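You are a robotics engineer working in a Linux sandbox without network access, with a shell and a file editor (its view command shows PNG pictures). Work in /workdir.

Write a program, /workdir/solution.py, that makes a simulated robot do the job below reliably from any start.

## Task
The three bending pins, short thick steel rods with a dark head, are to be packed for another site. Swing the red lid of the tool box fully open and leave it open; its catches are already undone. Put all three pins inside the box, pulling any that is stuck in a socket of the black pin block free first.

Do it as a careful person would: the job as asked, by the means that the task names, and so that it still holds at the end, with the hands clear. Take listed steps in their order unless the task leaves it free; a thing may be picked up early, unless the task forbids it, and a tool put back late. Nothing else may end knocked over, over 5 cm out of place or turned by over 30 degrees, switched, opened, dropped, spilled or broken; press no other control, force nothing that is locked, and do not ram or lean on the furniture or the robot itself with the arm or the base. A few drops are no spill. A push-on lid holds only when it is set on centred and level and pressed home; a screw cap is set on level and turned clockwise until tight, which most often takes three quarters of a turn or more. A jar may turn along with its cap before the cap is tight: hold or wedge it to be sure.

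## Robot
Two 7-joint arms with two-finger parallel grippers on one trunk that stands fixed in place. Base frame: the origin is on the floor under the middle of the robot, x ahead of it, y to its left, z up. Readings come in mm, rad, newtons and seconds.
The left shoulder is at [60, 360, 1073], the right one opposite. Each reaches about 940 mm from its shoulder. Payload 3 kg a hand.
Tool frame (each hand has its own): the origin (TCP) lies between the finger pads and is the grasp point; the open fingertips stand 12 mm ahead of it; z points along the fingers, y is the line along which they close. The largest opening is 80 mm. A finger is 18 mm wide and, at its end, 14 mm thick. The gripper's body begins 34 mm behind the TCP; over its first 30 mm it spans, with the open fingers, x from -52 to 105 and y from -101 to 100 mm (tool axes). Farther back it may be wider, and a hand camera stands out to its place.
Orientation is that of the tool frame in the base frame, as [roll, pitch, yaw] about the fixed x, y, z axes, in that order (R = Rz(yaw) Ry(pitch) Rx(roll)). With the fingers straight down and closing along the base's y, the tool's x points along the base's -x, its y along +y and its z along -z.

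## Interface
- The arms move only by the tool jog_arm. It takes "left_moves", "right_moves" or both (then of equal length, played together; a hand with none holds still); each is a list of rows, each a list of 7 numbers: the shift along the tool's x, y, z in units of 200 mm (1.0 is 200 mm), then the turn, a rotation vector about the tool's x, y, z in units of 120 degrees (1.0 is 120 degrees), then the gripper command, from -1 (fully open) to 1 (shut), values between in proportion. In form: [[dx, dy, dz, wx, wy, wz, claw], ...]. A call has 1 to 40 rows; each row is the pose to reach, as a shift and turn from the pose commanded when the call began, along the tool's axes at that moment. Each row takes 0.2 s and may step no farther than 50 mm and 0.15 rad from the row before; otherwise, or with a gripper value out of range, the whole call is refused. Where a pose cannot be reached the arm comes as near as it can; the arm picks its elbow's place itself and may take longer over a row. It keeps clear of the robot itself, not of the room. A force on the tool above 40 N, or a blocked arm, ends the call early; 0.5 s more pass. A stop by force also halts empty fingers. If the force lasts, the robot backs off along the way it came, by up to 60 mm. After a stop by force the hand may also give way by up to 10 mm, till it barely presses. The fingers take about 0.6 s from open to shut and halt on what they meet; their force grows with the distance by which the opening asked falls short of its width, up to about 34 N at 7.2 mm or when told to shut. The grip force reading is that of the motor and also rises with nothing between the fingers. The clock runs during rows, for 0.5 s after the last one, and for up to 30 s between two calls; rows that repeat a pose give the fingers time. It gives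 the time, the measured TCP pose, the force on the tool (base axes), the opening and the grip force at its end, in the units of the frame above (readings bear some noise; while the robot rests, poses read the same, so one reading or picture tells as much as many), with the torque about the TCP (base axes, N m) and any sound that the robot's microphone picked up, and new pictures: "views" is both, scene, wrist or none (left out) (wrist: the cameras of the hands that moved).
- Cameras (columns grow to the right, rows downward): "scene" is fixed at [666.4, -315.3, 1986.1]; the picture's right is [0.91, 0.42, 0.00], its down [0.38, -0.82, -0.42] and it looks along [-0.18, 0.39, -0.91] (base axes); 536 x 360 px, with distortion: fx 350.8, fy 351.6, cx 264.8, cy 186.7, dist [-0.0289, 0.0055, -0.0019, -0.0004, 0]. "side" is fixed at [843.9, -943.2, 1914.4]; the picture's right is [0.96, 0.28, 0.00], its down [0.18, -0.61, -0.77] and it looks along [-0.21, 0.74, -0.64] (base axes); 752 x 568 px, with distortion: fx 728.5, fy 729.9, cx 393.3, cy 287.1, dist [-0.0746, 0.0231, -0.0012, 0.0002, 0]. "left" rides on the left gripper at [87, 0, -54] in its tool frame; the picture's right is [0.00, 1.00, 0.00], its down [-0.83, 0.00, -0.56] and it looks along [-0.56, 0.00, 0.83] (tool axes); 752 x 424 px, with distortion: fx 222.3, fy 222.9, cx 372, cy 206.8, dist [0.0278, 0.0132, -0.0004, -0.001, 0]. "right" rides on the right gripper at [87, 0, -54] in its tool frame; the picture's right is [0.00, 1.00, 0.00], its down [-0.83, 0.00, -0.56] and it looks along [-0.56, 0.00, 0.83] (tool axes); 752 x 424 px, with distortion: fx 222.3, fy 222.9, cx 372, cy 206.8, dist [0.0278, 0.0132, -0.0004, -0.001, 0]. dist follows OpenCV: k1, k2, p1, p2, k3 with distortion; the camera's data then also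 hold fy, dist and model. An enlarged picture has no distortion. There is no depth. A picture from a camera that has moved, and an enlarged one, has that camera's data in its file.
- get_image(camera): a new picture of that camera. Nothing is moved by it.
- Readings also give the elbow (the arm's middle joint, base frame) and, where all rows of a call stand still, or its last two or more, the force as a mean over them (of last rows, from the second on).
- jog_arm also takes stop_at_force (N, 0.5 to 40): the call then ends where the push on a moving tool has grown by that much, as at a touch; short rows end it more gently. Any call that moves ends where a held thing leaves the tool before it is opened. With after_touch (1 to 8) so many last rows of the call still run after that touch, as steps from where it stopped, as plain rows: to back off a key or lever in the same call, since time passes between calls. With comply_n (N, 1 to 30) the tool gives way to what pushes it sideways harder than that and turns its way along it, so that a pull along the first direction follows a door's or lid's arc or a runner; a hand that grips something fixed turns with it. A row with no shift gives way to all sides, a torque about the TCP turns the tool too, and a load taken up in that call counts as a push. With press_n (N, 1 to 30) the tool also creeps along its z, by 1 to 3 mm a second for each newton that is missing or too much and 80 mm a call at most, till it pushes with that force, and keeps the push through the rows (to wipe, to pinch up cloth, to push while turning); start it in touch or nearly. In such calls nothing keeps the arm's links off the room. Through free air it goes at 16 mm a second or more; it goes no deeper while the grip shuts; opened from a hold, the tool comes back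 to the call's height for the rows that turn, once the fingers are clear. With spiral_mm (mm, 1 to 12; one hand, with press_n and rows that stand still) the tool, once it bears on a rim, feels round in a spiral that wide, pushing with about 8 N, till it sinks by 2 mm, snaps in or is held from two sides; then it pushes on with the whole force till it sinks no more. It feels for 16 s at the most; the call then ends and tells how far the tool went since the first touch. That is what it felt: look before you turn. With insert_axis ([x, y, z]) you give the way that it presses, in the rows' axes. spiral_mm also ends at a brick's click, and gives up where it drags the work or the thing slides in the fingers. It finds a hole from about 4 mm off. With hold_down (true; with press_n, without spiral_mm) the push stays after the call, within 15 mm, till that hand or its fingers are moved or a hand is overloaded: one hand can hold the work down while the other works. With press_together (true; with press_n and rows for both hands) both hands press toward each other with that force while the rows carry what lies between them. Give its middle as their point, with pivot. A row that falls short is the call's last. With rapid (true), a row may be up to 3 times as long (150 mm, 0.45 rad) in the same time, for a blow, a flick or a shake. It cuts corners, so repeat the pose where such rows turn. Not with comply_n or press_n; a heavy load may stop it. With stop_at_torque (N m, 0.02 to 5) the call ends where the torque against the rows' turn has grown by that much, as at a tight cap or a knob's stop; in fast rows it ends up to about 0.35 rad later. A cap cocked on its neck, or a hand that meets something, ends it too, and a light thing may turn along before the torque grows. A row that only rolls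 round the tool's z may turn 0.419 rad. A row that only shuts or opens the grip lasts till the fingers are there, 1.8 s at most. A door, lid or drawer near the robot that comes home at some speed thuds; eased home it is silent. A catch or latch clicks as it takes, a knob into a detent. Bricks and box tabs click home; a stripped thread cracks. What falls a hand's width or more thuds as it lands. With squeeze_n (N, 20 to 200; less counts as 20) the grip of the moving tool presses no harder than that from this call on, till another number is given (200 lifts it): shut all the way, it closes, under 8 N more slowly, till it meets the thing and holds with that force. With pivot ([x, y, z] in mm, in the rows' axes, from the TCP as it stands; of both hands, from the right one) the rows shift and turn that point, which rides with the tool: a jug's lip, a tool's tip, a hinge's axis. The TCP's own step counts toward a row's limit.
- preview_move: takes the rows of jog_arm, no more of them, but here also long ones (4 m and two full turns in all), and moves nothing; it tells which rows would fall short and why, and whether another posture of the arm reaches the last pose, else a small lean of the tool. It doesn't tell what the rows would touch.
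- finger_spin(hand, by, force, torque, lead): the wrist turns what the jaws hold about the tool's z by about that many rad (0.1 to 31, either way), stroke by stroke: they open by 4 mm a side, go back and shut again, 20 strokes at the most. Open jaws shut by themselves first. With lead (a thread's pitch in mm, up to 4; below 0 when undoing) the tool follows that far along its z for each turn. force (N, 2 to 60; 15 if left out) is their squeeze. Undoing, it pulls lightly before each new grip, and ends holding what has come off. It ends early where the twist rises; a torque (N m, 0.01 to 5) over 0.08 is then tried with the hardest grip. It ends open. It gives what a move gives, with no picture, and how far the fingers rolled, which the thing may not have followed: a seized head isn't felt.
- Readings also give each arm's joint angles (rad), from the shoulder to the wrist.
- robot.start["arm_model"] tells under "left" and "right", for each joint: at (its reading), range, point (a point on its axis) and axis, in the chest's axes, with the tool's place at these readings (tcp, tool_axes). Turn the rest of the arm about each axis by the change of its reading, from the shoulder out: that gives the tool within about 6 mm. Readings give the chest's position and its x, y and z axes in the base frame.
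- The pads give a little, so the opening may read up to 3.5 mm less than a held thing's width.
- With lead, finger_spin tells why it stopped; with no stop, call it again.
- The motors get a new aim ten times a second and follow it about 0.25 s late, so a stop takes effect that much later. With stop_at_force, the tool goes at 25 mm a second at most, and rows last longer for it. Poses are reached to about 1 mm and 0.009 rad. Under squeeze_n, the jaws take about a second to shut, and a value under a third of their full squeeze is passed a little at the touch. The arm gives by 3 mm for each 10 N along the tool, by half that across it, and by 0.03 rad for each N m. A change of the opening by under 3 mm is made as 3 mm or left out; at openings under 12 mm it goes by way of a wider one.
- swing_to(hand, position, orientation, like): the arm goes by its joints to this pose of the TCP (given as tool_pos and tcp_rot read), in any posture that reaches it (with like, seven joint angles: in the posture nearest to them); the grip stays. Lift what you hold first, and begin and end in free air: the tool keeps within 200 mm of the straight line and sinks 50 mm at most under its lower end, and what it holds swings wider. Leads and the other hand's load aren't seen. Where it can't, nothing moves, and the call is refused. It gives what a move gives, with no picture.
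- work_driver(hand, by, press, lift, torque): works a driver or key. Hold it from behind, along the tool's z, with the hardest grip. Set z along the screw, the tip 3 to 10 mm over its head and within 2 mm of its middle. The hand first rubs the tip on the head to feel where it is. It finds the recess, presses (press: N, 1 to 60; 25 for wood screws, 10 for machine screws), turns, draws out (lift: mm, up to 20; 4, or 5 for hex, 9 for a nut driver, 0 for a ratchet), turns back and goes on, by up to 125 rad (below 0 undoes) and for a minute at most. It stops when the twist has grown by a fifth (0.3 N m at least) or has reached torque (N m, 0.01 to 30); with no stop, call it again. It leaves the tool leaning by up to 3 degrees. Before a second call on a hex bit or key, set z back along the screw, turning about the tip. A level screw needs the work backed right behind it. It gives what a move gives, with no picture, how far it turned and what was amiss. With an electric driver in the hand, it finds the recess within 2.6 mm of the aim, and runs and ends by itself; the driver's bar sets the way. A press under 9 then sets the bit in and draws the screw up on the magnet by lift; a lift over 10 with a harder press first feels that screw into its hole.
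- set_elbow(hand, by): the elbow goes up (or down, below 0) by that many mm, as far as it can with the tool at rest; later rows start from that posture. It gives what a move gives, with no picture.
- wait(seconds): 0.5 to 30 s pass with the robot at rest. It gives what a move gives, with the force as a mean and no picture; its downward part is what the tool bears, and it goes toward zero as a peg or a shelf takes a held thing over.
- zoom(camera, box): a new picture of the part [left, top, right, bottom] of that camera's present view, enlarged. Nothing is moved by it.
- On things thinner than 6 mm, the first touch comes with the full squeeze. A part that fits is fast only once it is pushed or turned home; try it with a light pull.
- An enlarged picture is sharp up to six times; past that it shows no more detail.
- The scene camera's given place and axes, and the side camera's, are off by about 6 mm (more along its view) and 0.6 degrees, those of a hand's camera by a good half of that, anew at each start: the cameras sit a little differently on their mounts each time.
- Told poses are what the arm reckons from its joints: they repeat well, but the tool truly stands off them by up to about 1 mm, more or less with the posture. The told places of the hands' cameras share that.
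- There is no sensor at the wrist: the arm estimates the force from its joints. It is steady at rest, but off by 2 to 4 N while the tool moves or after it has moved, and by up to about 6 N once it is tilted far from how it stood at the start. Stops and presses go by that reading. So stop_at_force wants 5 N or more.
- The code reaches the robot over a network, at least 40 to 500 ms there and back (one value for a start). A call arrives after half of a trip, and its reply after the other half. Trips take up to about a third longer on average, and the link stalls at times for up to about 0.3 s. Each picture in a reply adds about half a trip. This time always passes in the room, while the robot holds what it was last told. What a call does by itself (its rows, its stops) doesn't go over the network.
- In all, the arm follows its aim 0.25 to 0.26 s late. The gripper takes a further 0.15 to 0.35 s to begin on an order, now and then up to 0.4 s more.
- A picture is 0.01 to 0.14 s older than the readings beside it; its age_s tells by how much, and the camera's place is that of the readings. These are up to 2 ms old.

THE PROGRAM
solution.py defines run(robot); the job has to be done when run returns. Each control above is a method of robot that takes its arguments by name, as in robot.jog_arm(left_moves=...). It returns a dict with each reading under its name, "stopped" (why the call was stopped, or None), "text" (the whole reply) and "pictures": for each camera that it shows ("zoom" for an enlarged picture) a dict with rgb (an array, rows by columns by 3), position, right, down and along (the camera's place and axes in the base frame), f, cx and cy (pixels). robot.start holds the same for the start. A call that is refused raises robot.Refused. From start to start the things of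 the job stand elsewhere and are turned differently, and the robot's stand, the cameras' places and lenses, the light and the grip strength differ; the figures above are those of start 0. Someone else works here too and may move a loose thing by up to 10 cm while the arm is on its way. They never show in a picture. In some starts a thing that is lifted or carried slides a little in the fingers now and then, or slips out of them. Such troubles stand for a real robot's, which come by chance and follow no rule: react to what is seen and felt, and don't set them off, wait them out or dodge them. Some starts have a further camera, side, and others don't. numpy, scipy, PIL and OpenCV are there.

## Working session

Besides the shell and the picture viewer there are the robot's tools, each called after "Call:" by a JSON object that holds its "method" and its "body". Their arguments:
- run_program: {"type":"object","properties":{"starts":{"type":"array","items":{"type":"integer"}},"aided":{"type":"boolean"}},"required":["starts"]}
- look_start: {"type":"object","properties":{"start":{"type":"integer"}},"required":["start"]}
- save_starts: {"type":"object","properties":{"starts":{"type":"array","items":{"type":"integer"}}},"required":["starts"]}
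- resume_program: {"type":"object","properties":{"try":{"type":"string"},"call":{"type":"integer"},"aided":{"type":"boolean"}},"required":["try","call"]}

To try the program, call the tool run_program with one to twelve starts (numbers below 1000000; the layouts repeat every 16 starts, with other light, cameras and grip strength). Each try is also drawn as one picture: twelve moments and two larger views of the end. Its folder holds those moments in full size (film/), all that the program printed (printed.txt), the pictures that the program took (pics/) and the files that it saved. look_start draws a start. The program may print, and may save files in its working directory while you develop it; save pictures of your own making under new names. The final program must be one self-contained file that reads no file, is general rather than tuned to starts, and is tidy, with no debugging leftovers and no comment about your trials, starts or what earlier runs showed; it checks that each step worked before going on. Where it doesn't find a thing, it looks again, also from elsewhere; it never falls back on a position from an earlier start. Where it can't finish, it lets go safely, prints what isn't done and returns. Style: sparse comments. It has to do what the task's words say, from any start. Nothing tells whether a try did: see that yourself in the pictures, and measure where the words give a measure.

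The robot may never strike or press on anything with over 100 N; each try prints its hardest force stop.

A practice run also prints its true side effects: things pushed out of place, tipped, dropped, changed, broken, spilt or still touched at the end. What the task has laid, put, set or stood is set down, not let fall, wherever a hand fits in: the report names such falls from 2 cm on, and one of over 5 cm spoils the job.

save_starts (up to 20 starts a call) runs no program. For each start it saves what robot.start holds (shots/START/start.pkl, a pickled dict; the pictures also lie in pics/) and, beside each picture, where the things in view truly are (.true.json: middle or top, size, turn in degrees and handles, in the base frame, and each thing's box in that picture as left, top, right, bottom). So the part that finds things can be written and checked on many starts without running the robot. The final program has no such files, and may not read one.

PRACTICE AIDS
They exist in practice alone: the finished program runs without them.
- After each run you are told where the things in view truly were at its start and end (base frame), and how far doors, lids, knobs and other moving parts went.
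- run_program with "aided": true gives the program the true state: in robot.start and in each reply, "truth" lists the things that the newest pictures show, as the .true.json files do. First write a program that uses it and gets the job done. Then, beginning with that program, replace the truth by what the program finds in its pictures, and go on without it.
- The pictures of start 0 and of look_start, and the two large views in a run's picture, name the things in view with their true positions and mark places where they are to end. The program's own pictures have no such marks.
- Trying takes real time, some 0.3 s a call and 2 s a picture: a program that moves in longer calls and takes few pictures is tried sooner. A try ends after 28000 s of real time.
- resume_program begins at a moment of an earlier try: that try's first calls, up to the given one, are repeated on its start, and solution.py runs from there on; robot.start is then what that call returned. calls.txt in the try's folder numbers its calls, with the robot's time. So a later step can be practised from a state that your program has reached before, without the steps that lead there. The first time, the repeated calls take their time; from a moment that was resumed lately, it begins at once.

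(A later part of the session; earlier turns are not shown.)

```bash
cd /workdir/dev; cat truth_eyes.py logproxy.py data.py common.py t_find1.py mont.py showlog.py mock.py mockrun.py; ls ../runs/006_start19 | head; ls ../runs/006_start19/pics | head -50; ls ../shots | head -60
```

```text
class Eyes:
    def __init__(self,rig): self.rig=rig; self.known={}; self.note(rig.robot.start)
    def note(self,rep):
        for n in('tool box lid','bending pin'):
            t=[o for o in rep['truth'] if o['name']==n]
            if t: self.known[n]=t
    def view(self,arm):
        r=self.rig.robot.get_image(camera=arm.side); self.note(r); return r
    def spot_box(self,views=()):
        lid=self.known['tool box lid'][0]; ax=unit(lid['axis']); n=np.cross(Z,ax)
        if lid['now']<1: n=unit((np.array(lid['handles'][0])-lid['pivot'])*[1,1,0])
        o=np.array(lid['pivot'])+n*108.5; o[2]=900
        return Box(o,np.arctan2(n[1],n[0]),LID_OPEN if lid['now']>90 else 0.)
    def fit_box(self,views,guess,close=False): return self.spot_box()
    def pins(self,views):
        seen={}
        for v in views:
            for o in v['truth']:
                if o['name']=='bending pin': seen[tuple(o['centre'])]=o
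        out=[]
        for c,o in seen.items():
            way=-Z if o['tilt']<30 else heading((o['yaw']+90)*DEG)
            for q in self.rig.loose+self.rig.packed:
                if o['tilt']>30 and not q.upright and np.linalg.norm(q.middle-c)<25: way=q.way
            out.append(Pin(np.array(c)-way*57.5+Z*(o['tilt']>30),way))
        return out
    def find_pins(self,views,box,block):
        pins=[p for p in self.pins(views) if not box.holds(p.middle)]; up=[p for p in pins if p.upright]
        if block is None: block=Block(np.array([*np.mean([p.top for p in up],0)[:2],900]),np.pi/2)
        return block,pins
    def refind_pin(self,view,pin,block):
        c=[p for p in self.pins([view]) if np.linalg.norm(p.middle-pin.middle)<15]
        return Pin(c[0].middle-pin.way*57.5,pin.way) if c else None
    def pins_in_box(self,views,box): return [p for p in self.pins(views) if box.holds(p.middle)]
    def free_spots(self,box,loose):
        b=self.rig.block.origin; out=[]
        for x in np.arange(-260,-90,30):
            for y in np.arange(-100,400,30):
                p=b+[x,y,0]
                if distance_to(p[None]+Z*50,box.solids()+sum([q.solids() for q in loose],[]))[0]>85 and not box.holds(p): out.append(p)
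        return out


import pickle as _pk, time as _time, traceback as _tb, sys as _sys
class _Log:
    def __init__(s,robot):
        s._r=robot; s.start=robot.start; s.Refused=robot.Refused; s.log=[('start','',{},s._strip(robot.start),0)]; s.t0=_time.process_time()
    def _strip(s,rep):
        d={k:v for k,v in rep.items() if k!='pictures'}
        d['pictures']={n:{k:v for k,v in p.items() if k!='rgb'} for n,p in (rep.get('pictures') or {}).items()}
        return d
    def __getattr__(s,name):
        f=getattr(s._r,name)
        def g(**kw):
            st=[x.name for x in _tb.extract_stack()[:-1]]; st=st[max([0]+[i for i,n in enumerate(st) if n=='run']):]
            t=_time.process_time()-s.t0
            try: rep=f(**kw)
            except s.Refused as e:
                s.log.append((name,'/'.join(st[1:]),kw,{'refused':str(e)},t)); s.t0=_time.process_time(); raise
            s.log.append((name,'/'.join(st[1:]),kw,s._strip(rep),t)); s.t0=_time.process_time()
            return rep
        return g
NOTES=[]
_run=run
def run(robot):
    r=_Log(robot)
    try: _run(r)
    except Exception: print(_tb.format_exc()[-1500:])
    finally:
        _pk.dump({'log':r.log,'notes':NOTES},open('log.pkl','wb'))
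import pickle,glob,json,os,cv2,numpy as np
from scipy.spatial.transform import Rotation
np.set_printoptions(precision=2,suppress=True,linewidth=170)
def _pose(r,h): return np.array(r[h+'_tool_pos'],float),Rotation.from_euler('xyz',r[h+'_tcp_rot']).as_matrix()
def load_run(d,rgb=True):
    d=d if d.startswith('/') else '/workdir/runs/'+d
    L=pickle.load(open(d+'/log.pkl','rb'))['log']; files=sorted(f for f in glob.glob(d+'/pics/*.png')); out=[]; last=L[0][3]
    files=[f for f in files if not os.path.basename(f).startswith('000_')]
    known={}
    for i,(name,st,kw,rep,cpu) in enumerate(L):
        if 'left_tool_pos' in rep: last=rep
        for o in rep.get('truth',[]):
            if o['name'].startswith('tool box'): known[o['name']]=o
        for cam,p in rep.get('pictures',{}).items():
            f=f'{d}/pics/000_{cam}.png' if i==0 else files.pop(0)
            assert f.endswith(cam+'.png'),(f,cam)
            p=dict(p); h=kw.get('camera',cam)
            if rgb: p['rgb']=cv2.imread(f)[:,:,::-1].copy()
            e=dict(i=i,file=f,cam=cam,hand=h,tag=st,pic=p,truth=rep.get('truth',[]),known=dict(known),run=os.path.basename(d))
            if h in('left','right'): e.update(opening=last[h+'_opening'],pose=_pose(last,h))
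            out.append(e)
    return out
def load_shot(n):
    s=pickle.load(open(f'/workdir/shots/{n}/start.pkl','rb')); out=[]
    T={c:json.load(open(f'/workdir/shots/{n}/pics/000_{c}.true.json'))['things'] for c in s['pictures']}
    known={o['name']:o for t in T.values() for o in t if o['name'].startswith('tool box')}
    allp=list({tuple(o['centre']):o for t in T.values() for o in t if o['name']=='bending pin'}.values())
    for cam,p in s['pictures'].items():
        e=dict(i=0,file=f'/workdir/shots/{n}/pics/000_{cam}.png',cam=cam,hand=cam,tag='',pic=p,truth=T[cam],known=known,pins=allp,run=f'shot{n}')
        if cam in('left','right'): e.update(opening=s[cam+'_opening'],pose=_pose(s,cam))
        out.append(e)
    return out
def runs(): return sorted(os.path.basename(os.path.dirname(f)) for f in glob.glob('/workdir/runs/*/log.pkl'))
def shots(): return sorted(int(x) for x in os.listdir('/workdir/shots'))
def true_box(e):
    lid=e['known']['tool box lid']; b=e['known'].get('tool box')
    ax=np.array(lid['axis'],float); ax/=np.linalg.norm(ax); n=np.cross([0,0,1.],ax)
    yaw=np.arctan2(n[1],n[0])
    o=np.array(lid['pivot'])+n*108.5; o[2]=900
    return o,yaw,np.radians(lid['now'])
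import sys,time; sys.path.insert(0,'/workdir/dev')
from data import *
from mont import mont
import os
exec(''.join(open(f'/workdir/dev/{f}.py').read() for f in ['p0_head','p4a_view','p4b_find'] if os.path.exists(f'/workdir/dev/{f}.py')))
def views_of(D,pred=lambda e:True):
    cams={}; out=[]
    for e in D:
        if e['cam'] in('left','right'):
            c=cams.setdefault(e['cam'],None) or HandCamera(e['pic']); cams[e['cam']]=c
            if pred(e) or len(c.mounts)<3:
                e['view']=c.view(e['pic'],e['pose'],e['opening']); e['camera']=c
                if pred(e): out.append(e)
    return out
def tbox(e):
    o,yaw,lid=true_box(e); return Box(o,yaw,LID_OPEN if lid>1.5 else 0.)
def tpins(e):
    return [(np.array(o['centre'],float),o['tilt'],o['yaw']) for o in e.get('pins',e['truth']) if o['name']=='bending pin']
def draw(e,things,scale=2,crop=None):
    im=cv2.resize(e['pic']['rgb'][:,:,::-1],None,fx=scale,fy=scale,interpolation=cv2.INTER_CUBIC); v=e['view']
    for t in things:
        for nm,(a,b) in t.edges(v):
            uv,seen=v.project(a)
            for u in ((uv+.5)*scale-.5)[seen]: cv2.circle(im,tuple(np.round(u).astype(int)),1,(0,255,0),-1)
    if crop is not None:
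        u=((v.project(crop[0][None])[0][0]+.5)*scale).astype(int); w,h=crop[1:]
        im=np.pad(im,((h,h),(w,w),(0,0))); u=np.clip(u,0,[752*scale-1,424*scale-1]); im=im[u[1]+h//2:u[1]+h//2+h,u[0]+w//2:u[0]+w//2+w].copy()
    cv2.putText(im,f"{e['run'][-6:]} {e['i']}{e['cam'][0]}",(5,18),0,.55,(0,255,255),1)
    return im
exec(open('/workdir/dev/common.py').read())
def wrap(a): return (a/DEG+180)%360-180
for n in (list(map(int,sys.argv[1:])) or shots()[:32]):
    D=views_of(load_shot(n)); V=[e['view'] for e in D]; b=tbox(D[0]); t0=time.time()
    f=spot_box(V,900.)
    if f is None: print(n,'NO BOX'); continue
    g,s=fit(V,f,10,(X,Y,Z))
    out=f"{n} box {b.local(f.origin)[:2].round(1)} {wrap(f.yaw-b.yaw):.1f} lid{f.lid:.0f} z{g.origin[2]-900:.1f} s{s:.2f} ev {tab_evidence(V,b):.2f} {tab_evidence(V,b.moved(0*Z,Z*np.pi)):.2f} t{time.time()-t0:.1f}"
    P=tpins(D[0]); up=[c for c,t,y in P if t<10]; ly=[c for c,t,y in P if t>45][0]
    k=spot_block(V,f)
    if k is None: print(out,'NO BLOCK'); continue
    k2,s=fit(V,k,6,(X,Y,Z),screens=f.solids()); st=standing_pins(V,f,k)
    out+=f" | blk {(k.origin-np.mean(up,0))[:2].round(1)} z{k2.origin[2]-900:.1f} s{s:.2f} up{len(st)}"
    L=lying_pins(V,f.solids()+[f.body()]+k.solids()+sum([p.solids() for p in st],[]),BENCH_MIDDLE+Z*911,BENCH_HALF)
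    out+=' | '+' '.join(f"({a:.2f} {s:.2f} {h:.2f} d{np.linalg.norm(p.middle-ly):.0f})" for a,s,h,p in L)
    print(out,f't{time.time()-t0:.1f}',flush=True)
import sys,cv2,numpy as np
def mont(out,files,cols=2,w=752):
    ims=[]
    for f in files:
        im=cv2.imread(f) if isinstance(f,str) else f
        im=cv2.resize(im,(w,int(im.shape[0]*w/im.shape[1])),interpolation=cv2.INTER_AREA)
        if isinstance(f,str): cv2.putText(im,f.split('/')[-1][:-4],(5,18),0,0.55,(0,255,255),1)
        ims.append(im)
    rows=[]
    for j in range(0,len(ims),cols):
        r=ims[j:j+cols]; h=max(i.shape[0] for i in r)
        r=[np.pad(i,((0,h-i.shape[0]),(0,0),(0,0))) for i in r]+[np.zeros((h,w,3),np.uint8)]*(cols-len(r))
        rows.append(np.hstack(r))
    cv2.imwrite(out,np.vstack(rows))
if __name__=='__main__': mont(sys.argv[1],sys.argv[4:],int(sys.argv[2]),int(sys.argv[3]))
import pickle,sys,numpy as np,glob
np.set_printoptions(precision=1,suppress=True,linewidth=200)
d=sys.argv[1]; L=pickle.load(open(glob.glob(f'/workdir/runs/{d}/**/log.pkl',recursive=True)[0],'rb'))
a=int(sys.argv[2]) if len(sys.argv)>2 else 0; b=int(sys.argv[3]) if len(sys.argv)>3 else 9999
for i,(name,st,kw,rep,cpu) in enumerate(L['log']):
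    if not a<=i<=b: continue
    h=kw.get('hand') or kw.get('camera') or ('left' if 'left_moves' in kw else 'right')
    s=f"{i} {rep.get('clock','')} {name[:4]} {h[0]} {'/'.join(x for x in st.split('/') if x not in('do','jog','swing','g','view'))} cpu{cpu:.1f}"
    if 'refused' in rep: print(s,'REFUSED',rep['refused']); continue
    if h+'_tool_pos' in rep and name not in('get_image','zoom'):
        s+=f" p{np.round(rep[h+'_tool_pos']).astype(int)} F{np.round(rep[h+'_ft_force']).astype(int)} op{rep[h+'_opening']}"
        if name=='swing_to': s+=f" dq{np.abs(np.array(kw['like'])-rep[h+'_joint angles']).max():.2f}"
        else: s+=f" n{len(kw.get(h+'_moves',[]))}"
    if rep.get('stopped'): s+=' STOP '+str(rep['stopped'])
    s+=' '.join(x for x in rep.get('text','').split('\n') if 'heard' in x.lower())
    if name in('get_image','zoom') and 'truth' in rep: s+=' '+str([[int(v) for v in o['centre']] for o in rep['truth'] if o['name']=='bending pin'])
    print(s)
for n in L['notes']:
    if a<=n[0]<=b: print(*n)
import pickle,json,time,sys
np.set_printoptions(precision=2,suppress=True,linewidth=160)
class Mock:
    class Refused(Exception): pass
    def __init__(s,i,box=None):
        s.start=st=pickle.load(open(f'/workdir/shots/{i}/start.pkl','rb'))
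        T=sum([json.load(open(f'/workdir/shots/{i}/pics/000_{c}.true.json'))['things'] for c in('scene','right','left')],[])
        b=[o for o in T if o['name']=='tool box'][0]; s.box=box or Box(np.array([*b['centre'][:2],900.]),(b['yaw']-90)*DEG)
        cs=sorted({tuple(o['centre']) for o in T if o['name']=='bending pin'},key=lambda c:c[1])
        s.pins=[Pin(np.array(c)+Z*57.5,-Z) if c[2]>940 else Pin(np.array(c)-Y*57.5,Y) for c in cs]
        s.ch={h:Chain(st,h) for h in('left','right')}; s.q={h:s.ch[h].rest.copy() for h in s.ch}; s.op={h:80. for h in s.ch}; s.held={h:None for h in s.ch}
        s.t=0; s.n=0; s.pics=0; st.update(s.reply()); s.trace=[]
    def pose(s,h): p,R=s.ch[h].forward(s.q[h]); return p[0],R[0]
    def reply(s):
        r={'stopped':None,'text':'','clock':s.t}; s.n+=1
        for h in s.ch:
            p,R=s.pose(h); r.update({h+'_tool_pos':p,h+'_tcp_rot':Rotation.from_matrix(R).as_euler('xyz'),h+'_joint angles':s.q[h],h+'_opening':s.op[h],h+'_ft_force':[0,0,0]})
        r['truth']=[{'name':'tool box lid','axis':-s.box.axes[:,1],'pivot':s.box.on_body(HINGE),'now':s.box.lid/DEG,'handles':[s.box.on_lid(TAB)]}]+[{'name':'bending pin','centre':p.middle,'tilt':0 if p.upright else 90,'yaw':np.arctan2(p.way[1],p.way[0])/DEG} for p in s.pins]
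        return r
    def get_image(s,camera): s.pics+=1; return s.reply()
    def swing_to(s,hand,position,orientation,like):
        for q in np.linspace(s.q[hand],like,5): s.trace.append((hand,q,s.held[hand] is not None))
        s.q[hand]=np.array(like); s.t+=2.2; return s.reply()
    def jog_arm(s,**kw):
        h='left' if 'left_moves' in kw else 'right'; rows=np.array(kw[h+'_moves']); p0,R0=s.pose(h); assert len(rows)<=40
        for r in rows:
            s.q[h]=s.ch[h].solve(s.q[h][None],p0+R0@r[:3]*200,R0@turn(r[3:6],120*DEG),4)[0][0]; s.t+=.25; s.trace.append((h,s.q[h],s.held[h] is not None))
        p,R=s.pose(h); want=(1-rows[-1,6])*40
        if want<5 and s.held[h] is None:
            s.op[h]=0
            if np.linalg.norm(p-s.box.on_lid(TAB))<15: s.held[h]='lid'; s.op[h]=70
            for q in s.pins:
                if distance_to(p[None],q.solids())[0]<2: s.held[h]=(q,(q.top-p)@R,q.way@R); s.op[h]=19; s.pins=[x for x in s.pins if x is not q]; break
        elif want>=5:
            if s.held[h]=='lid': s.box=replace(s.box,lid=LID_OPEN if p[2]>1200 else 0)
            elif s.held[h]:
                q,t,w=s.held[h]; d=np.linalg.norm(t); way=unit((R@w)*[1,1,0]); s.pins.append(Pin(p-way*d-Z*3,way))
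            s.held[h]=None; s.op[h]=want
        return s.reply()
exec(''.join(open(f'/workdir/dev/{f}.py').read() for f in ['p0_head','p1_kin','p2_opts','p3_arm','truth_eyes','p5_job','mock']))
Job.yaw_fix=lambda s,o:0
def traced(name,fmt):
    f=getattr(Job,name)
    def g(self,*a,**k):
        r=f(self,*a,**k); out.append(fmt(self,a,r)); return r
    setattr(Job,name,g)
last={}
ot=Job.travel
def tr(self,arm,plans,grip=None):
    p=ot(self,arm,plans,grip); last['p']=p; last['a']=arm.side[0]; return p
Job.travel=tr
traced('open_lid',lambda s,a,r:f"lid{last['a']}{np.round(np.array(last['p'].note)/[DEG,DEG,1]).astype(int)}g{last['p'].gap:.0f}")
traced('pick',lambda s,a,r:f"| pick{last['a']}({r.slope/DEG:.0f},{r.reach:.0f})g{last['p'].gap:.0f}")
traced('lay',lambda s,a,r:(f"box({s.box.local(r.middle)[1]:.0f})" if s.box.holds(r.middle) else f"relay({r.middle[0]:.0f},{r.middle[1]:.0f})")+f"g{last['p'].gap:.0f}")
for i in map(int,sys.argv[1:] or range(16)):
    out=[]; m=Mock(i); t0=time.time()
    try: run(m)
    except Trouble as e: out.append('FAIL '+str(e))
    print(i,sum(m.box.holds(p.middle) for p in m.pins),f'{m.t:.0f}s {m.n}calls cpu{time.time()-t0:.0f}',*out,flush=True)
calls.txt
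film
film.png
log.pkl
pics
printed.txt
solution.py
000_left.json
000_left.png
000_right.json
000_right.png
000_scene.json
000_scene.png
000_side.json
000_side.png
006_left.json
006_left.png
011_right.json
011_right.png
015_right.json
015_right.png
018_right.json
018_right.png
026_left.json
026_left.png
028_left.json
028_left.png
046_left.json
046_left.png
056_left.json
056_left.png
059_left.json
059_left.png
069_left.json
069_left.png
075_right.json
075_right.png
079_right.json
079_right.png
082_right.json
082_right.png
096_left.json
096_left.png
098_left.json
098_left.png
110_left.json
110_left.png
115_right.json
115_right.png
118_right.json
118_right.png
122_right.json
122_right.png
134_left.json
134_left.png
138_left.json
138_left.png
0
1
10
100
101
102
103
104
105
106
107
108
109
11
110
111
112
113
114
115
116
117
118
119
12
120
121
122
123
124
125
126
127
128
129
13
130
131
132
133
134
135
136
137
138
139
14
15
2
3
4
5
6
7
8
9
```

```bash
cd /workdir; python3 dev/showlog.py 006_start16 | cut -c1-220 | head -150
```

```text
0 0.0 star r  cpu0.0 p[ 449 -184 1393] F[0 0 0] op80.1 n0
1 2.7 swin r find_box/look_at_box/look/park/travel cpu0.2 p[ 281 -469 1380] F[-1  0  0] op80.1 dq0.01
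2 4.7 swin l find_box/look_at_box/look/travel cpu0.1 p[ 551  119 1349] F[0 0 0] op80.1 dq0.07
3 6.8 swin l find_box/look_at_box/look/travel cpu0.0 p[ 634   69 1280] F[0 0 1] op80.1 dq0.04
4  get_ l find_box/look_at_box/look cpu0.0 [[798, -130, 965], [798, -30, 965], [620, -217, 910]]
5 9.9 swin l find_pins/look_over_bench/look/park/travel cpu0.1 p[ 564  242 1363] F[0 0 0] op80.1 dq0.01
6 11.7 swin l find_pins/look_over_bench/look/park/travel cpu0.0 p[ 435  385 1399] F[1 0 0] op80.1 dq0.02
7 13.6 swin l find_pins/look_over_bench/look/park/travel cpu0.0 p[ 280  469 1380] F[1 0 0] op80.1 dq0.01
8 16.4 swin r find_pins/look_over_bench/look/travel cpu0.1 p[ 539 -331 1242] F[-1  0 -1] op80.1 dq0.01
9  get_ r find_pins/look_over_bench/look cpu0.0 [[798, -130, 965], [798, -30, 965], [620, -217, 910]]
10 20.0 swin r find_pins/look_over_bench/look/travel cpu0.2 p[ 590 -306 1247] F[-3 -1  0] op80.1 dq0.07
11 22.1 swin r find_pins/look_over_bench/look/travel cpu0.0 p[ 639 -281 1242] F[-2  0 -1] op80.1 dq0.08
12  get_ r find_pins/look_over_bench/look cpu0.0 [[798, -130, 965], [798, -30, 965], [620, -217, 910]]
13 25.3 swin r find_pins/look_over_bench/look/travel cpu0.2 p[ 591 -162 1243] F[-1 -1  0] op80.1 dq0.02
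14 27.8 swin r find_pins/look_over_bench/look/travel cpu0.0 p[ 519  -60 1242] F[-2 -1  1] op80.1 dq0.01
15  get_ r find_pins/look_over_bench/look cpu0.0 [[798, -130, 965], [798, -30, 965], [620, -217, 910]]
16 31.0 jog_ r open_lid/set_fingers cpu0.7 p[ 519  -60 1242] F[-3 -1  1] op80.1 n5
17 34.1 swin r open_lid/travel cpu0.6 p[ 573  -42 1170] F[-3  1  2] op80.1 dq0.06
18 36.7 swin r open_lid/travel cpu0.0 p[ 644  -69 1102] F[-2  2  2] op80.1 dq0.06
19  get_ r open_lid cpu0.0 [[798, -130, 965], [798, -30, 965], [620, -217, 910]]
20 39.6 jog_ r open_lid cpu0.0 p[ 645  -50 1079] F[-3  0  0] op80.1 n5
21  get_ r open_lid cpu0.0 [[798, -130, 965], [798, -30, 965], [620, -217, 910]]
22 43.5 jog_ r open_lid cpu0.0 p[ 644  -11 1033] F[-2  2  1] op80.1 n8
23 45.9 jog_ r open_lid/set_fingers cpu0.0 p[ 644  -12 1033] F[-2  2  1] op70.0 n5
24 50.1 jog_ r open_lid cpu0.0 p[ 644    5 1111] F[ 0  0 -2] op70.0 n7
25 54.2 jog_ r open_lid cpu0.0 p[ 643   49 1179] F[-2 -1 -1] op70.0 n7
26 58.3 jog_ r open_lid cpu0.0 p[ 643  114 1226] F[-1  0  1] op70.0 n7
27 62.5 jog_ r open_lid cpu0.0 p[ 642  193 1247] F[1 1 4] op70.0 n7
28 66.7 jog_ r open_lid cpu0.0 p[ 641  273 1239] F[0 2 4] op70.0 n7
29 69.4 jog_ r open_lid/set_fingers cpu0.0 p[ 641  273 1239] F[-2  2 -1] op80.1 n5
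30 71.9 jog_ r open_lid cpu0.0 p[ 642  239 1257] F[-1  2  0] op80.1 n2
31 74.7 swin r take_stock/look_at_box/look/park/travel cpu0.2 p[ 652  -40 1354] F[-1  1  0] op80.1 dq0.09
32 77.4 swin r take_stock/look_at_box/look/park/travel cpu0.0 p[ 523 -312 1394] F[-1  0  0] op80.1 dq0.05
33 79.2 swin r take_stock/look_at_box/look/park/travel cpu0.0 p[ 280 -470 1380] F[ 0 -2  0] op80.1 dq0.03
34 81.9 swin l take_stock/look_at_box/look/travel cpu0.2 p[ 429  409 1396] F[1 0 0] op80.1 dq0.01
35 83.6 swin l take_stock/look_at_box/look/travel cpu0.0 p[ 558  276 1370] F[1 0 0] op80.1 dq0.06
36 85.4 swin l take_stock/look_at_box/look/travel cpu0.0 p[ 619   81 1302] F[1 0 0] op80.1 dq0.03
37  get_ l take_stock/look_at_box/look cpu0.0 [[798, -130, 965], [798, -30, 965], [620, -217, 910]]
38 90.7 swin l move_pin/pick/park/travel cpu3.0 p[ 543  254 1380] F[ 1  1 -1] op80.1 dq0.07
39 92.5 swin l move_pin/pick/park/travel cpu0.0 p[ 419  387 1405] F[2 1 0] op80.1 dq0.02
40 94.2 swin l move_pin/pick/park/travel cpu0.0 p[ 279  470 1380] F[ 2  0 -1] op80.1 dq0.00
41 98.2 jog_ r move_pin/pick/set_fingers cpu0.0 p[ 280 -470 1380] F[ 0 -1  1] op42.0 n5
42 100.2 swin r move_pin/pick/travel cpu0.3 p[ 516 -395 1241] F[-3 -1 -2] op42.0 dq0.04
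43 102.1 swin r move_pin/pick/travel cpu0.0 p[ 620 -214 1024] F[-4 -3  0] op42.0 dq0.09
44  get_ r move_pin/pick cpu0.0 [[798, -130, 965], [798, -30, 965], [620, -217, 910]]
45 106.2 jog_ r move_pin/pick cpu0.0 p[ 620 -214  959] F[-4  1  1] op42.0 n7
46  get_ r move_pin/pick cpu0.0 [[798, -130, 965], [798, -30, 965], [620, -217, 910]]
47 109.7 jog_ r move_pin/pick cpu0.0 p[ 620 -214  914] F[-1  0  2] op42.0 n6
48 112.1 jog_ r move_pin/pick/set_fingers cpu0.0 p[ 620 -214  914] F[-2  0  2] op18.2 n5
49 115.0 jog_ r move_pin/pick/lift cpu0.0 p[ 620 -214  964] F[-1  0 -3] op18.2 n10
50 116.9 swin r move_pin/lay/travel cpu0.6 p[ 588 -204  975] F[-2  0 -1] op18.2 dq0.00
51 118.9 swin r move_pin/lay/travel cpu0.0 p[ 610  -66 1049] F[-1  1  1] op0.0 dq0.03 STOP stopped (right hand): the held thing left the tool; the commanded pose is now the measured oneheard: thud
52 121.0 swin r take_stock/look_at_box/look/park/travel cpu0.2 p[ 531 -338 1264] F[-1 -1  0] op0.0 dq0.01
53 123.7 swin r take_stock/look_at_box/look/park/travel cpu0.0 p[ 280 -470 1380] F[ 0 -1 -1] op0.0 dq0.03
54 125.5 swin l take_stock/look_at_box/look/travel cpu0.1 p[ 413  373 1413] F[-1  0 -1] op80.1 dq0.01
55 127.3 swin l take_stock/look_at_box/look/travel cpu0.0 p[ 537  236 1385] F[0 0 0] op80.1 dq0.01
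56 129.1 swin l take_stock/look_at_box/look/travel cpu0.0 p[ 620   82 1301] F[ 1  2 -1] op80.1 dq0.01
57  get_ l take_stock/look_at_box/look cpu0.0 [[798, -130, 965], [798, -30, 965], [641, -48, 911]]
58 132.7 swin l find_pins/look_over_bench/look/park/travel cpu0.1 p[ 500  360 1390] F[0 1 0] op80.1 dq0.01
59 134.8 swin l find_pins/look_over_bench/look/park/travel cpu0.0 p[ 280  469 1380] F[ 2  0 -1] op80.1 dq0.00
60 138.3 swin r find_pins/look_over_bench/look/travel cpu0.1 p[ 539 -330 1242] F[-1 -1  0] op0.0 dq0.01
61  get_ r find_pins/look_over_bench/look cpu0.0 [[798, -130, 965], [798, -30, 965], [641, -48, 911]]
62 141.1 swin r find_pins/look_over_bench/look/travel cpu0.2 p[ 591 -307 1247] F[-2  0 -1] op0.0 dq0.01
63 143.2 swin r find_pins/look_over_bench/look/travel cpu0.0 p[ 640 -281 1242] F[-2  0  0] op0.0 dq0.02
64  get_ r find_pins/look_over_bench/look cpu0.0 [[798, -130, 965], [798, -30, 965], [641, -48, 911]]
65 146.4 swin r find_pins/look_over_bench/look/travel cpu0.2 p[ 591 -163 1243] F[-1 -1 -1] op0.0 dq0.02
66 148.9 swin r find_pins/look_over_bench/look/travel cpu0.0 p[ 519  -60 1242] F[-1 -2 -1] op0.0 dq0.02
67  get_ r find_pins/look_over_bench/look cpu0.0 [[798, -130, 965], [798, -30, 965], [641, -48, 911]]
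68 154.5 jog_ r move_pin/pick/set_fingers cpu2.5 p[ 519  -60 1242] F[-1 -2 -1] op42.3 n5
69 156.8 swin r move_pin/pick/travel cpu0.4 p[ 659  -84 1157] F[-3 -1  0] op42.3 dq0.02
70 158.4 swin r move_pin/pick/travel cpu0.0 p[ 765 -139 1068] F[-2  0 -1] op42.3 dq0.01
71  get_ r move_pin/pick cpu0.0 [[798, -130, 965], [798, -30, 965], [641, -48, 911]]
72 161.5 jog_ r move_pin/pick cpu0.0 p[ 781 -134 1031] F[-1  0  1] op42.3 n4
73  get_ r move_pin/pick cpu0.0 [[798, -130, 965], [798, -30, 965], [641, -48, 911]]
74 164.9 jog_ r move_pin/pick cpu0.0 p[ 798 -130  995] F[-2  0  0] op42.3 n6
75 167.2 jog_ r move_pin/pick/set_fingers cpu0.0 p[ 798 -130  994] F[-2  0  0] op18.8 n5
76 170.3 jog_ r move_pin/pick/lift cpu0.0 p[ 798 -131 1050] F[-3  0 -4] op18.8 n11
77 172.3 swin r move_pin/lay/travel cpu0.5 p[ 752 -106 1073] F[-4  0 -2] op18.8 dq0.01
78 174.0 swin r move_pin/lay/travel cpu0.0 p[ 718  -53 1124] F[-4  1 -3] op18.8 dq0.06
79 176.6 swin r move_pin/lay/travel cpu0.0 p[ 559   95 1134] F[ 0  1 -2] op18.8 dq0.02
80  get_ r move_pin/lay cpu0.0 [[553, 113, 1113], [798, -30, 965], [641, -48, 911]]
81 186.8 jog_ r move_pin/lay cpu0.0 p[565  82 920] F[-1 -2  4] op18.2 n30
82 189.1 jog_ r move_pin/lay/set_fingers cpu0.0 p[565  82 919] F[-1 -1  2] op30.2 n5
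83 198.8 jog_ r move_pin/lay cpu0.0 p[ 565   82 1134] F[-4 -1  0] op30.2 n8
84  get_ r move_pin/lay cpu0.0 [[556, 108, 915], [798, -30, 965], [641, -48, 911]]
85 202.9 jog_ r move_pin/pick/set_fingers cpu1.4 p[ 565   82 1134] F[-4 -1  0] op42.3 n5
86 205.6 swin r move_pin/pick/travel cpu0.2 p[ 605   36 1095] F[-2  0  1] op42.3 dq0.03
87 208.2 swin r move_pin/pick/travel cpu0.0 p[ 630  -11 1060] F[-1  0  0] op42.3 dq0.05
88 211.0 swin r move_pin/pick/travel cpu0.0 p[ 644  -56 1029] F[-2  0 -1] op42.3 dq0.08
89  get_ r move_pin/pick cpu0.0 [[556, 108, 915], [798, -30, 965], [641, -48, 911]]
90 215.1 jog_ r move_pin/pick cpu0.0 p[643 -55 964] F[0 0 1] op42.3 n7
91  get_ r move_pin/pick cpu0.0 [[556, 108, 915], [798, -30, 965], [641, -48, 911]]
92 218.5 jog_ r move_pin/pick cpu0.0 p[643 -56 919] F[-2  0  2] op42.3 n6
93 220.8 jog_ r move_pin/pick/set_fingers cpu0.0 p[643 -56 918] F[-4  0  0] op18.2 n5
94 223.7 jog_ r move_pin/pick/lift cpu0.0 p[643 -56 968] F[-4  0 -4] op18.2 n10
95 226.4 swin r move_pin/lay/travel cpu0.4 p[ 591  -82 1045] F[-2 -1 -5] op18.2 dq0.02
96 229.0 swin r move_pin/lay/travel cpu0.0 p[ 608   21 1086] F[-1 -1 -4] op18.2 dq0.06
97 230.9 swin r move_pin/lay/travel cpu0.0 p[ 582  119 1118] F[ 0  1 -3] op18.2 dq0.04
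98 232.3 swin r move_pin/lay/travel cpu0.0 p[ 612  138 1087] F[-1  0 -3] op18.2 dq0.04
99  get_ r move_pin/lay cpu0.0 [[556, 108, 915], [798, -30, 965], [612, 145, 1079]]
100 240.5 jog_ r move_pin/lay cpu0.0 p[612 138 923] F[-2 -1  6] op18.2 n25
101 243.0 jog_ r move_pin/lay/set_fingers cpu0.0 p[611 138 923] F[-1  0  0] op30.2 n5
102 250.7 jog_ r move_pin/lay cpu0.0 p[ 611  137 1087] F[-1 -1  0] op30.2 n6
103  get_ r move_pin/lay cpu0.0 [[556, 108, 915], [798, -30, 965], [610, 145, 915]]
104 254.3 jog_ r move_pin/pick/set_fingers cpu0.9 p[ 611  137 1087] F[-1 -1  0] op42.3 n5
105 256.5 swin r move_pin/pick/travel cpu0.3 p[ 696   73 1076] F[-1  1  2] op42.3 dq0.02
106 259.0 swin r move_pin/pick/travel cpu0.0 p[ 758  -52 1079] F[-2  0  1] op42.3 dq0.01
107  get_ r move_pin/pick cpu0.0 [[556, 108, 915], [798, -30, 965], [610, 145, 915]]
108 263.0 jog_ r move_pin/pick cpu0.0 p[ 778  -41 1047] F[-2  0 -1] op42.3 n4
109  get_ r move_pin/pick cpu0.0 [[556, 108, 915], [798, -30, 965], [610, 145, 915]]
110 266.3 jog_ r move_pin/pick cpu0.0 p[ 798  -30 1014] F[-2 -1  2] op42.3 n5
111 268.7 jog_ r move_pin/pick/set_fingers cpu0.0 p[ 798  -30 1014] F[-2 -1  2] op25.8 n5
112 271.8 jog_ r move_pin/pick/lift cpu0.0 p[ 798  -30 1069] F[-1  1 -4] op25.8 n11
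113 273.5 swin r move_pin/lay/travel cpu0.4 p[ 814  -47 1146] F[-1  0 -4] op25.8 dq0.01
114 274.8 swin r move_pin/lay/travel cpu0.0 p[ 821  -74 1187] F[-3  1 -3] op25.8 dq0.01
115 277.4 swin r move_pin/lay/travel cpu0.0 p[ 778  -22 1144] F[-2  0 -3] op25.8 dq0.05
116 280.1 swin r move_pin/lay/travel cpu0.0 p[ 659  101 1149] F[-2 -1 -3] op25.8 dq0.11
117  get_ r move_pin/lay cpu0.0 [[556, 108, 915], [659, 133, 1113], [610, 145, 915]]
118 291.2 jog_ r move_pin/lay cpu0.0 p[659  83 920] F[-1 -1  0] op24.4 n31
119 293.5 jog_ r move_pin/lay/set_fingers cpu0.0 p[659  83 920] F[-1  0  1] op30.5 n5
120 303.6 jog_ r move_pin/lay cpu0.0 p[ 659   83 1149] F[-1  0 -2] op30.2 n8
121  get_ r move_pin/lay cpu0.0 [[556, 108, 915], [661, 132, 914], [610, 145, 915]]
122 306.2 swin r take_stock/look_at_box/look/park/travel cpu0.1 p[ 647 -111 1293] F[-1  1  0] op30.2 dq0.01
123 308.8 swin r take_stock/look_at_box/look/park/travel cpu0.0 p[ 556 -270 1367] F[-1  2  0] op30.2 dq0.01
124 310.6 swin r take_stock/look_at_box/look/park/travel cpu0.0 p[ 423 -387 1394] F[-2 -1  1] op30.2 dq0.04
125 312.4 swin r take_stock/look_at_box/look/park/travel cpu0.0 p[ 280 -469 1380] F[-2 -1  1] op30.2 dq0.09
126 314.9 swin l take_stock/look_at_box/look/travel cpu0.1 p[ 428  421 1398] F[ 0 -1 -1] op80.1 dq0.01
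127 316.7 swin l take_stock/look_at_box/look/travel cpu0.0 p[ 560  288 1371] F[ 1  0 -1] op80.1 dq0.05
128 318.4 swin l take_stock/look_at_box/look/travel cpu0.0 p[ 620   81 1301] F[1 1 0] op80.1 dq0.02
129  get_ l take_stock/look_at_box/look cpu0.0 [[556, 108, 915], [661, 132, 914], [610, 145, 915]]
130 321.9 swin l park/travel cpu0.0 p[ 499  354 1390] F[1 0 1] op80.1 dq0.03
131 324.0 swin l park/travel cpu0.0 p[ 280  470 1380] F[2 1 0] op80.1 dq0.01
```

```bash
cd /workdir; P=runs/006_start16/pics; ls $P/*.png | xargs -n1 basename | tr '\n' ' '; python3 dev/mont.py view/m_a.png 3 620 $(ls $P/*.png | grep -v 000_ | head -15)
```

```text
000_left.png 000_right.png 000_scene.png 000_side.png 005_left.png 011_right.png 015_right.png 019_right.png 025_right.png 027_right.png 050_left.png 059_right.png 062_right.png 076_left.png 081_right.png 085_right.png 089_right.png 094_right.png 096_right.png 105_right.png 111_right.png 117_right.png 119_right.png 128_right.png 133_right.png 138_right.png 140_right.png 149_right.png 154_right.png 163_left.png 
```

View /workdir/view/m_a.png

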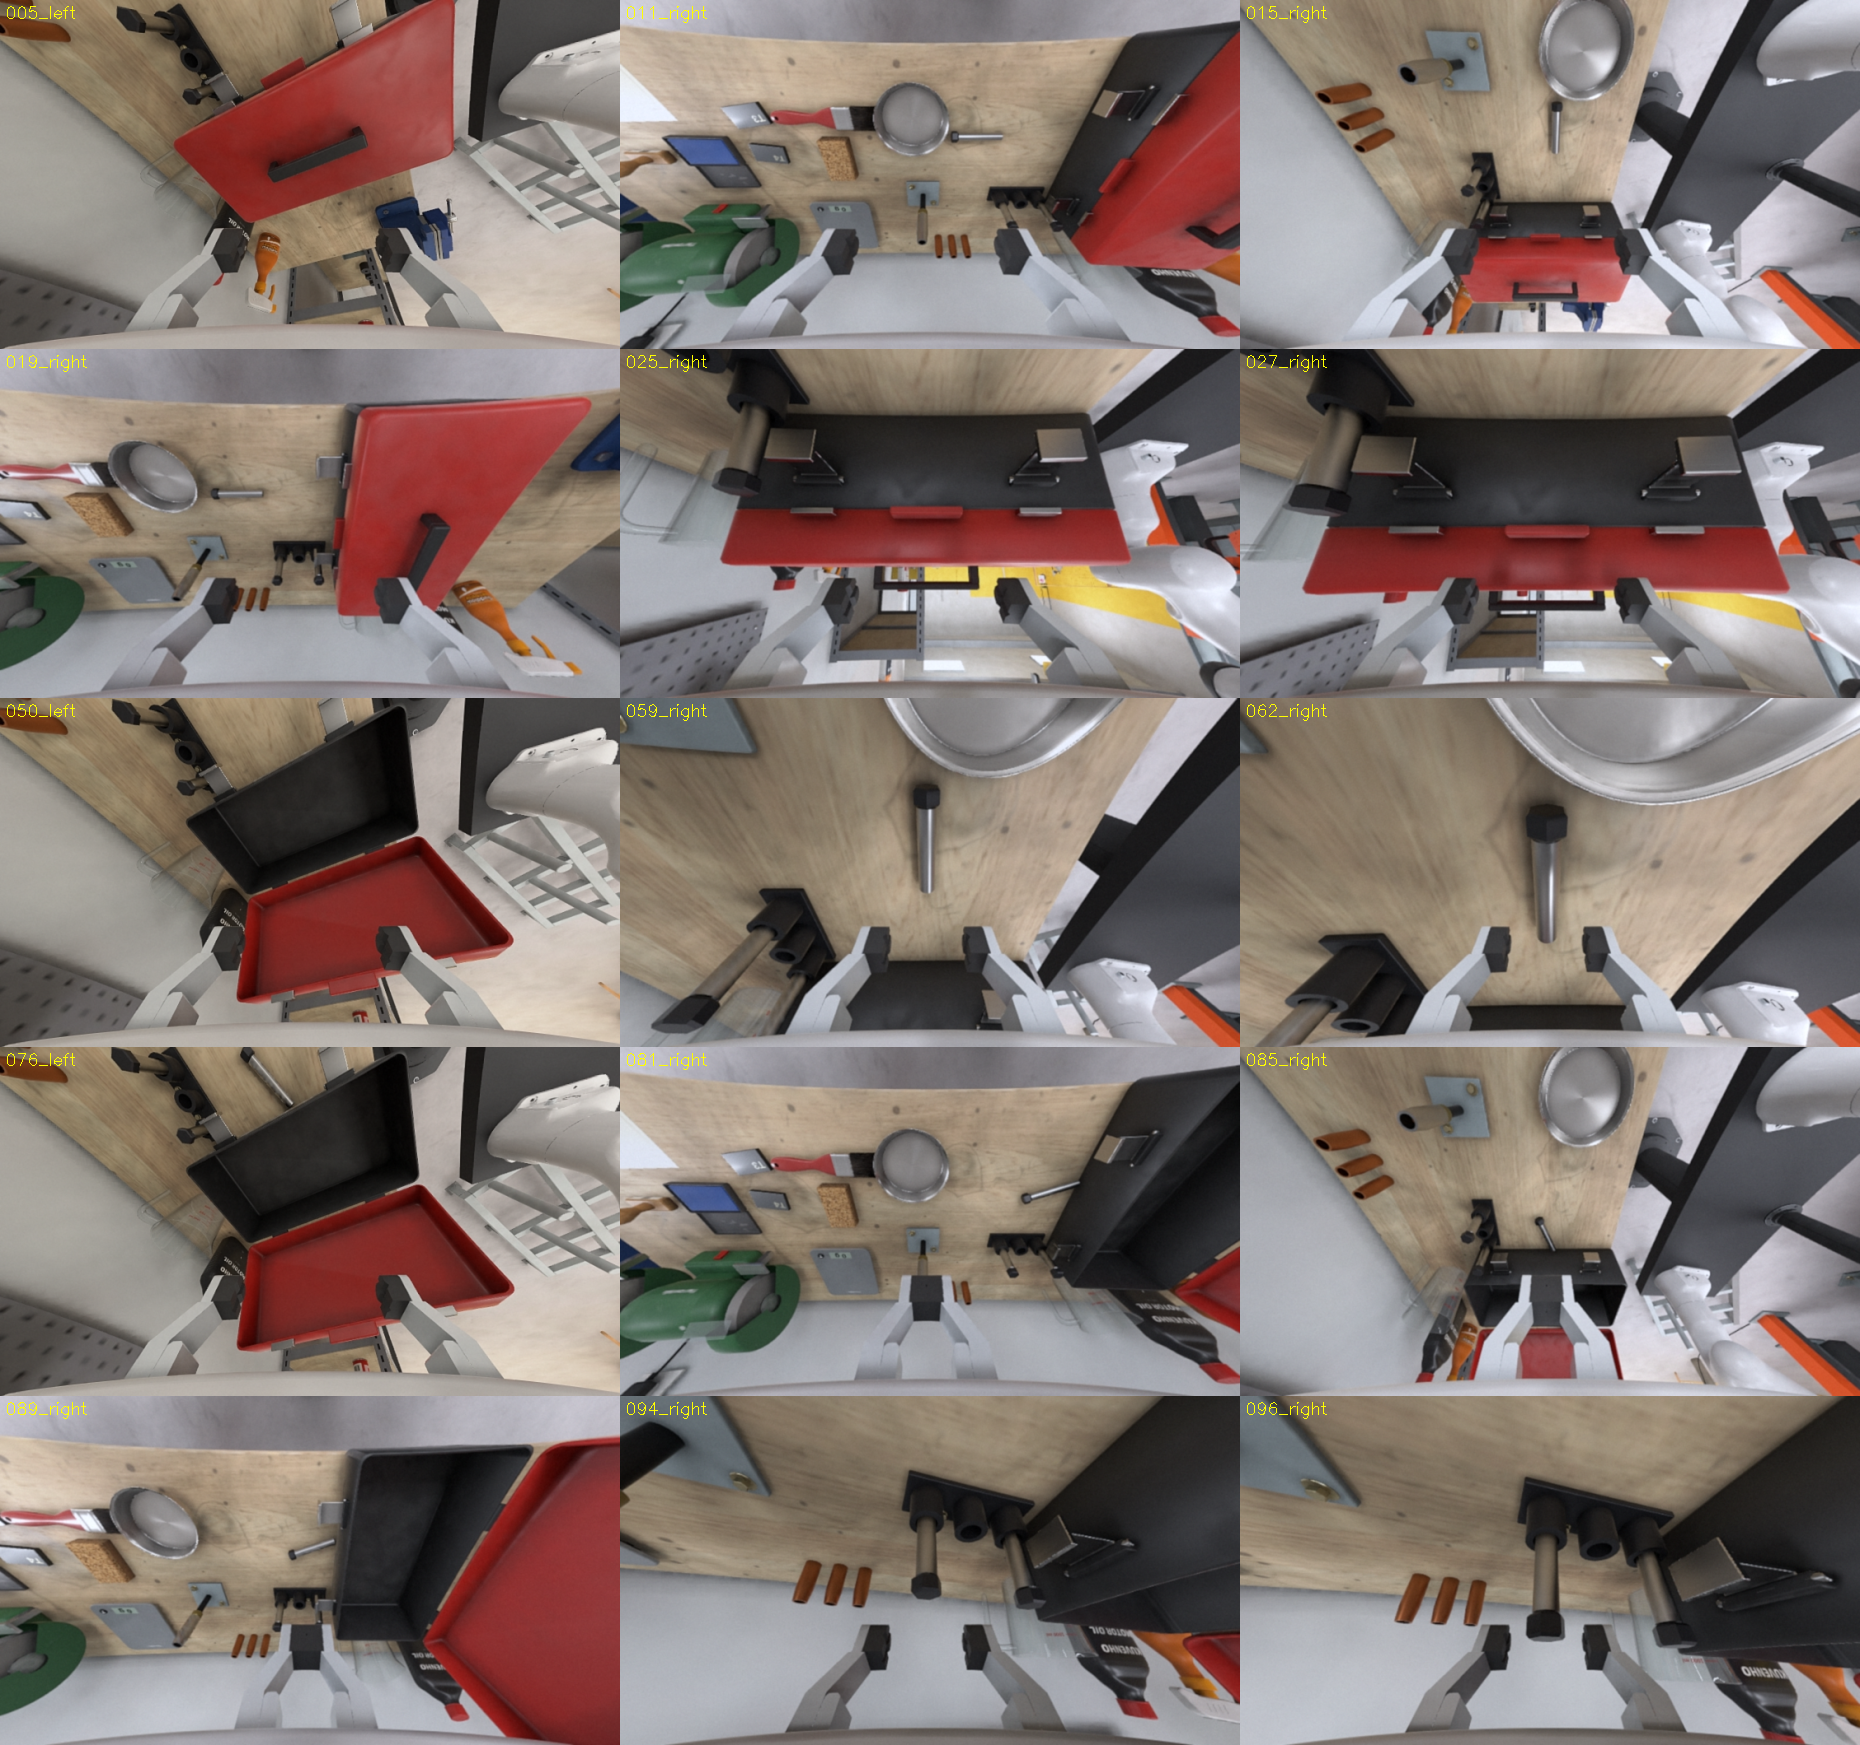

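```bash
cd /workdir; P=runs/006_start16/pics; python3 dev/mont.py view/m_b.png 3 620 $(ls $P/*.png | grep -v 000_ | tail -11) $(ls runs/006_start22/pics/*.png | tail -2) $(ls runs/006_start28/pics/*.png | tail -2)
```

```text
(no output)
```

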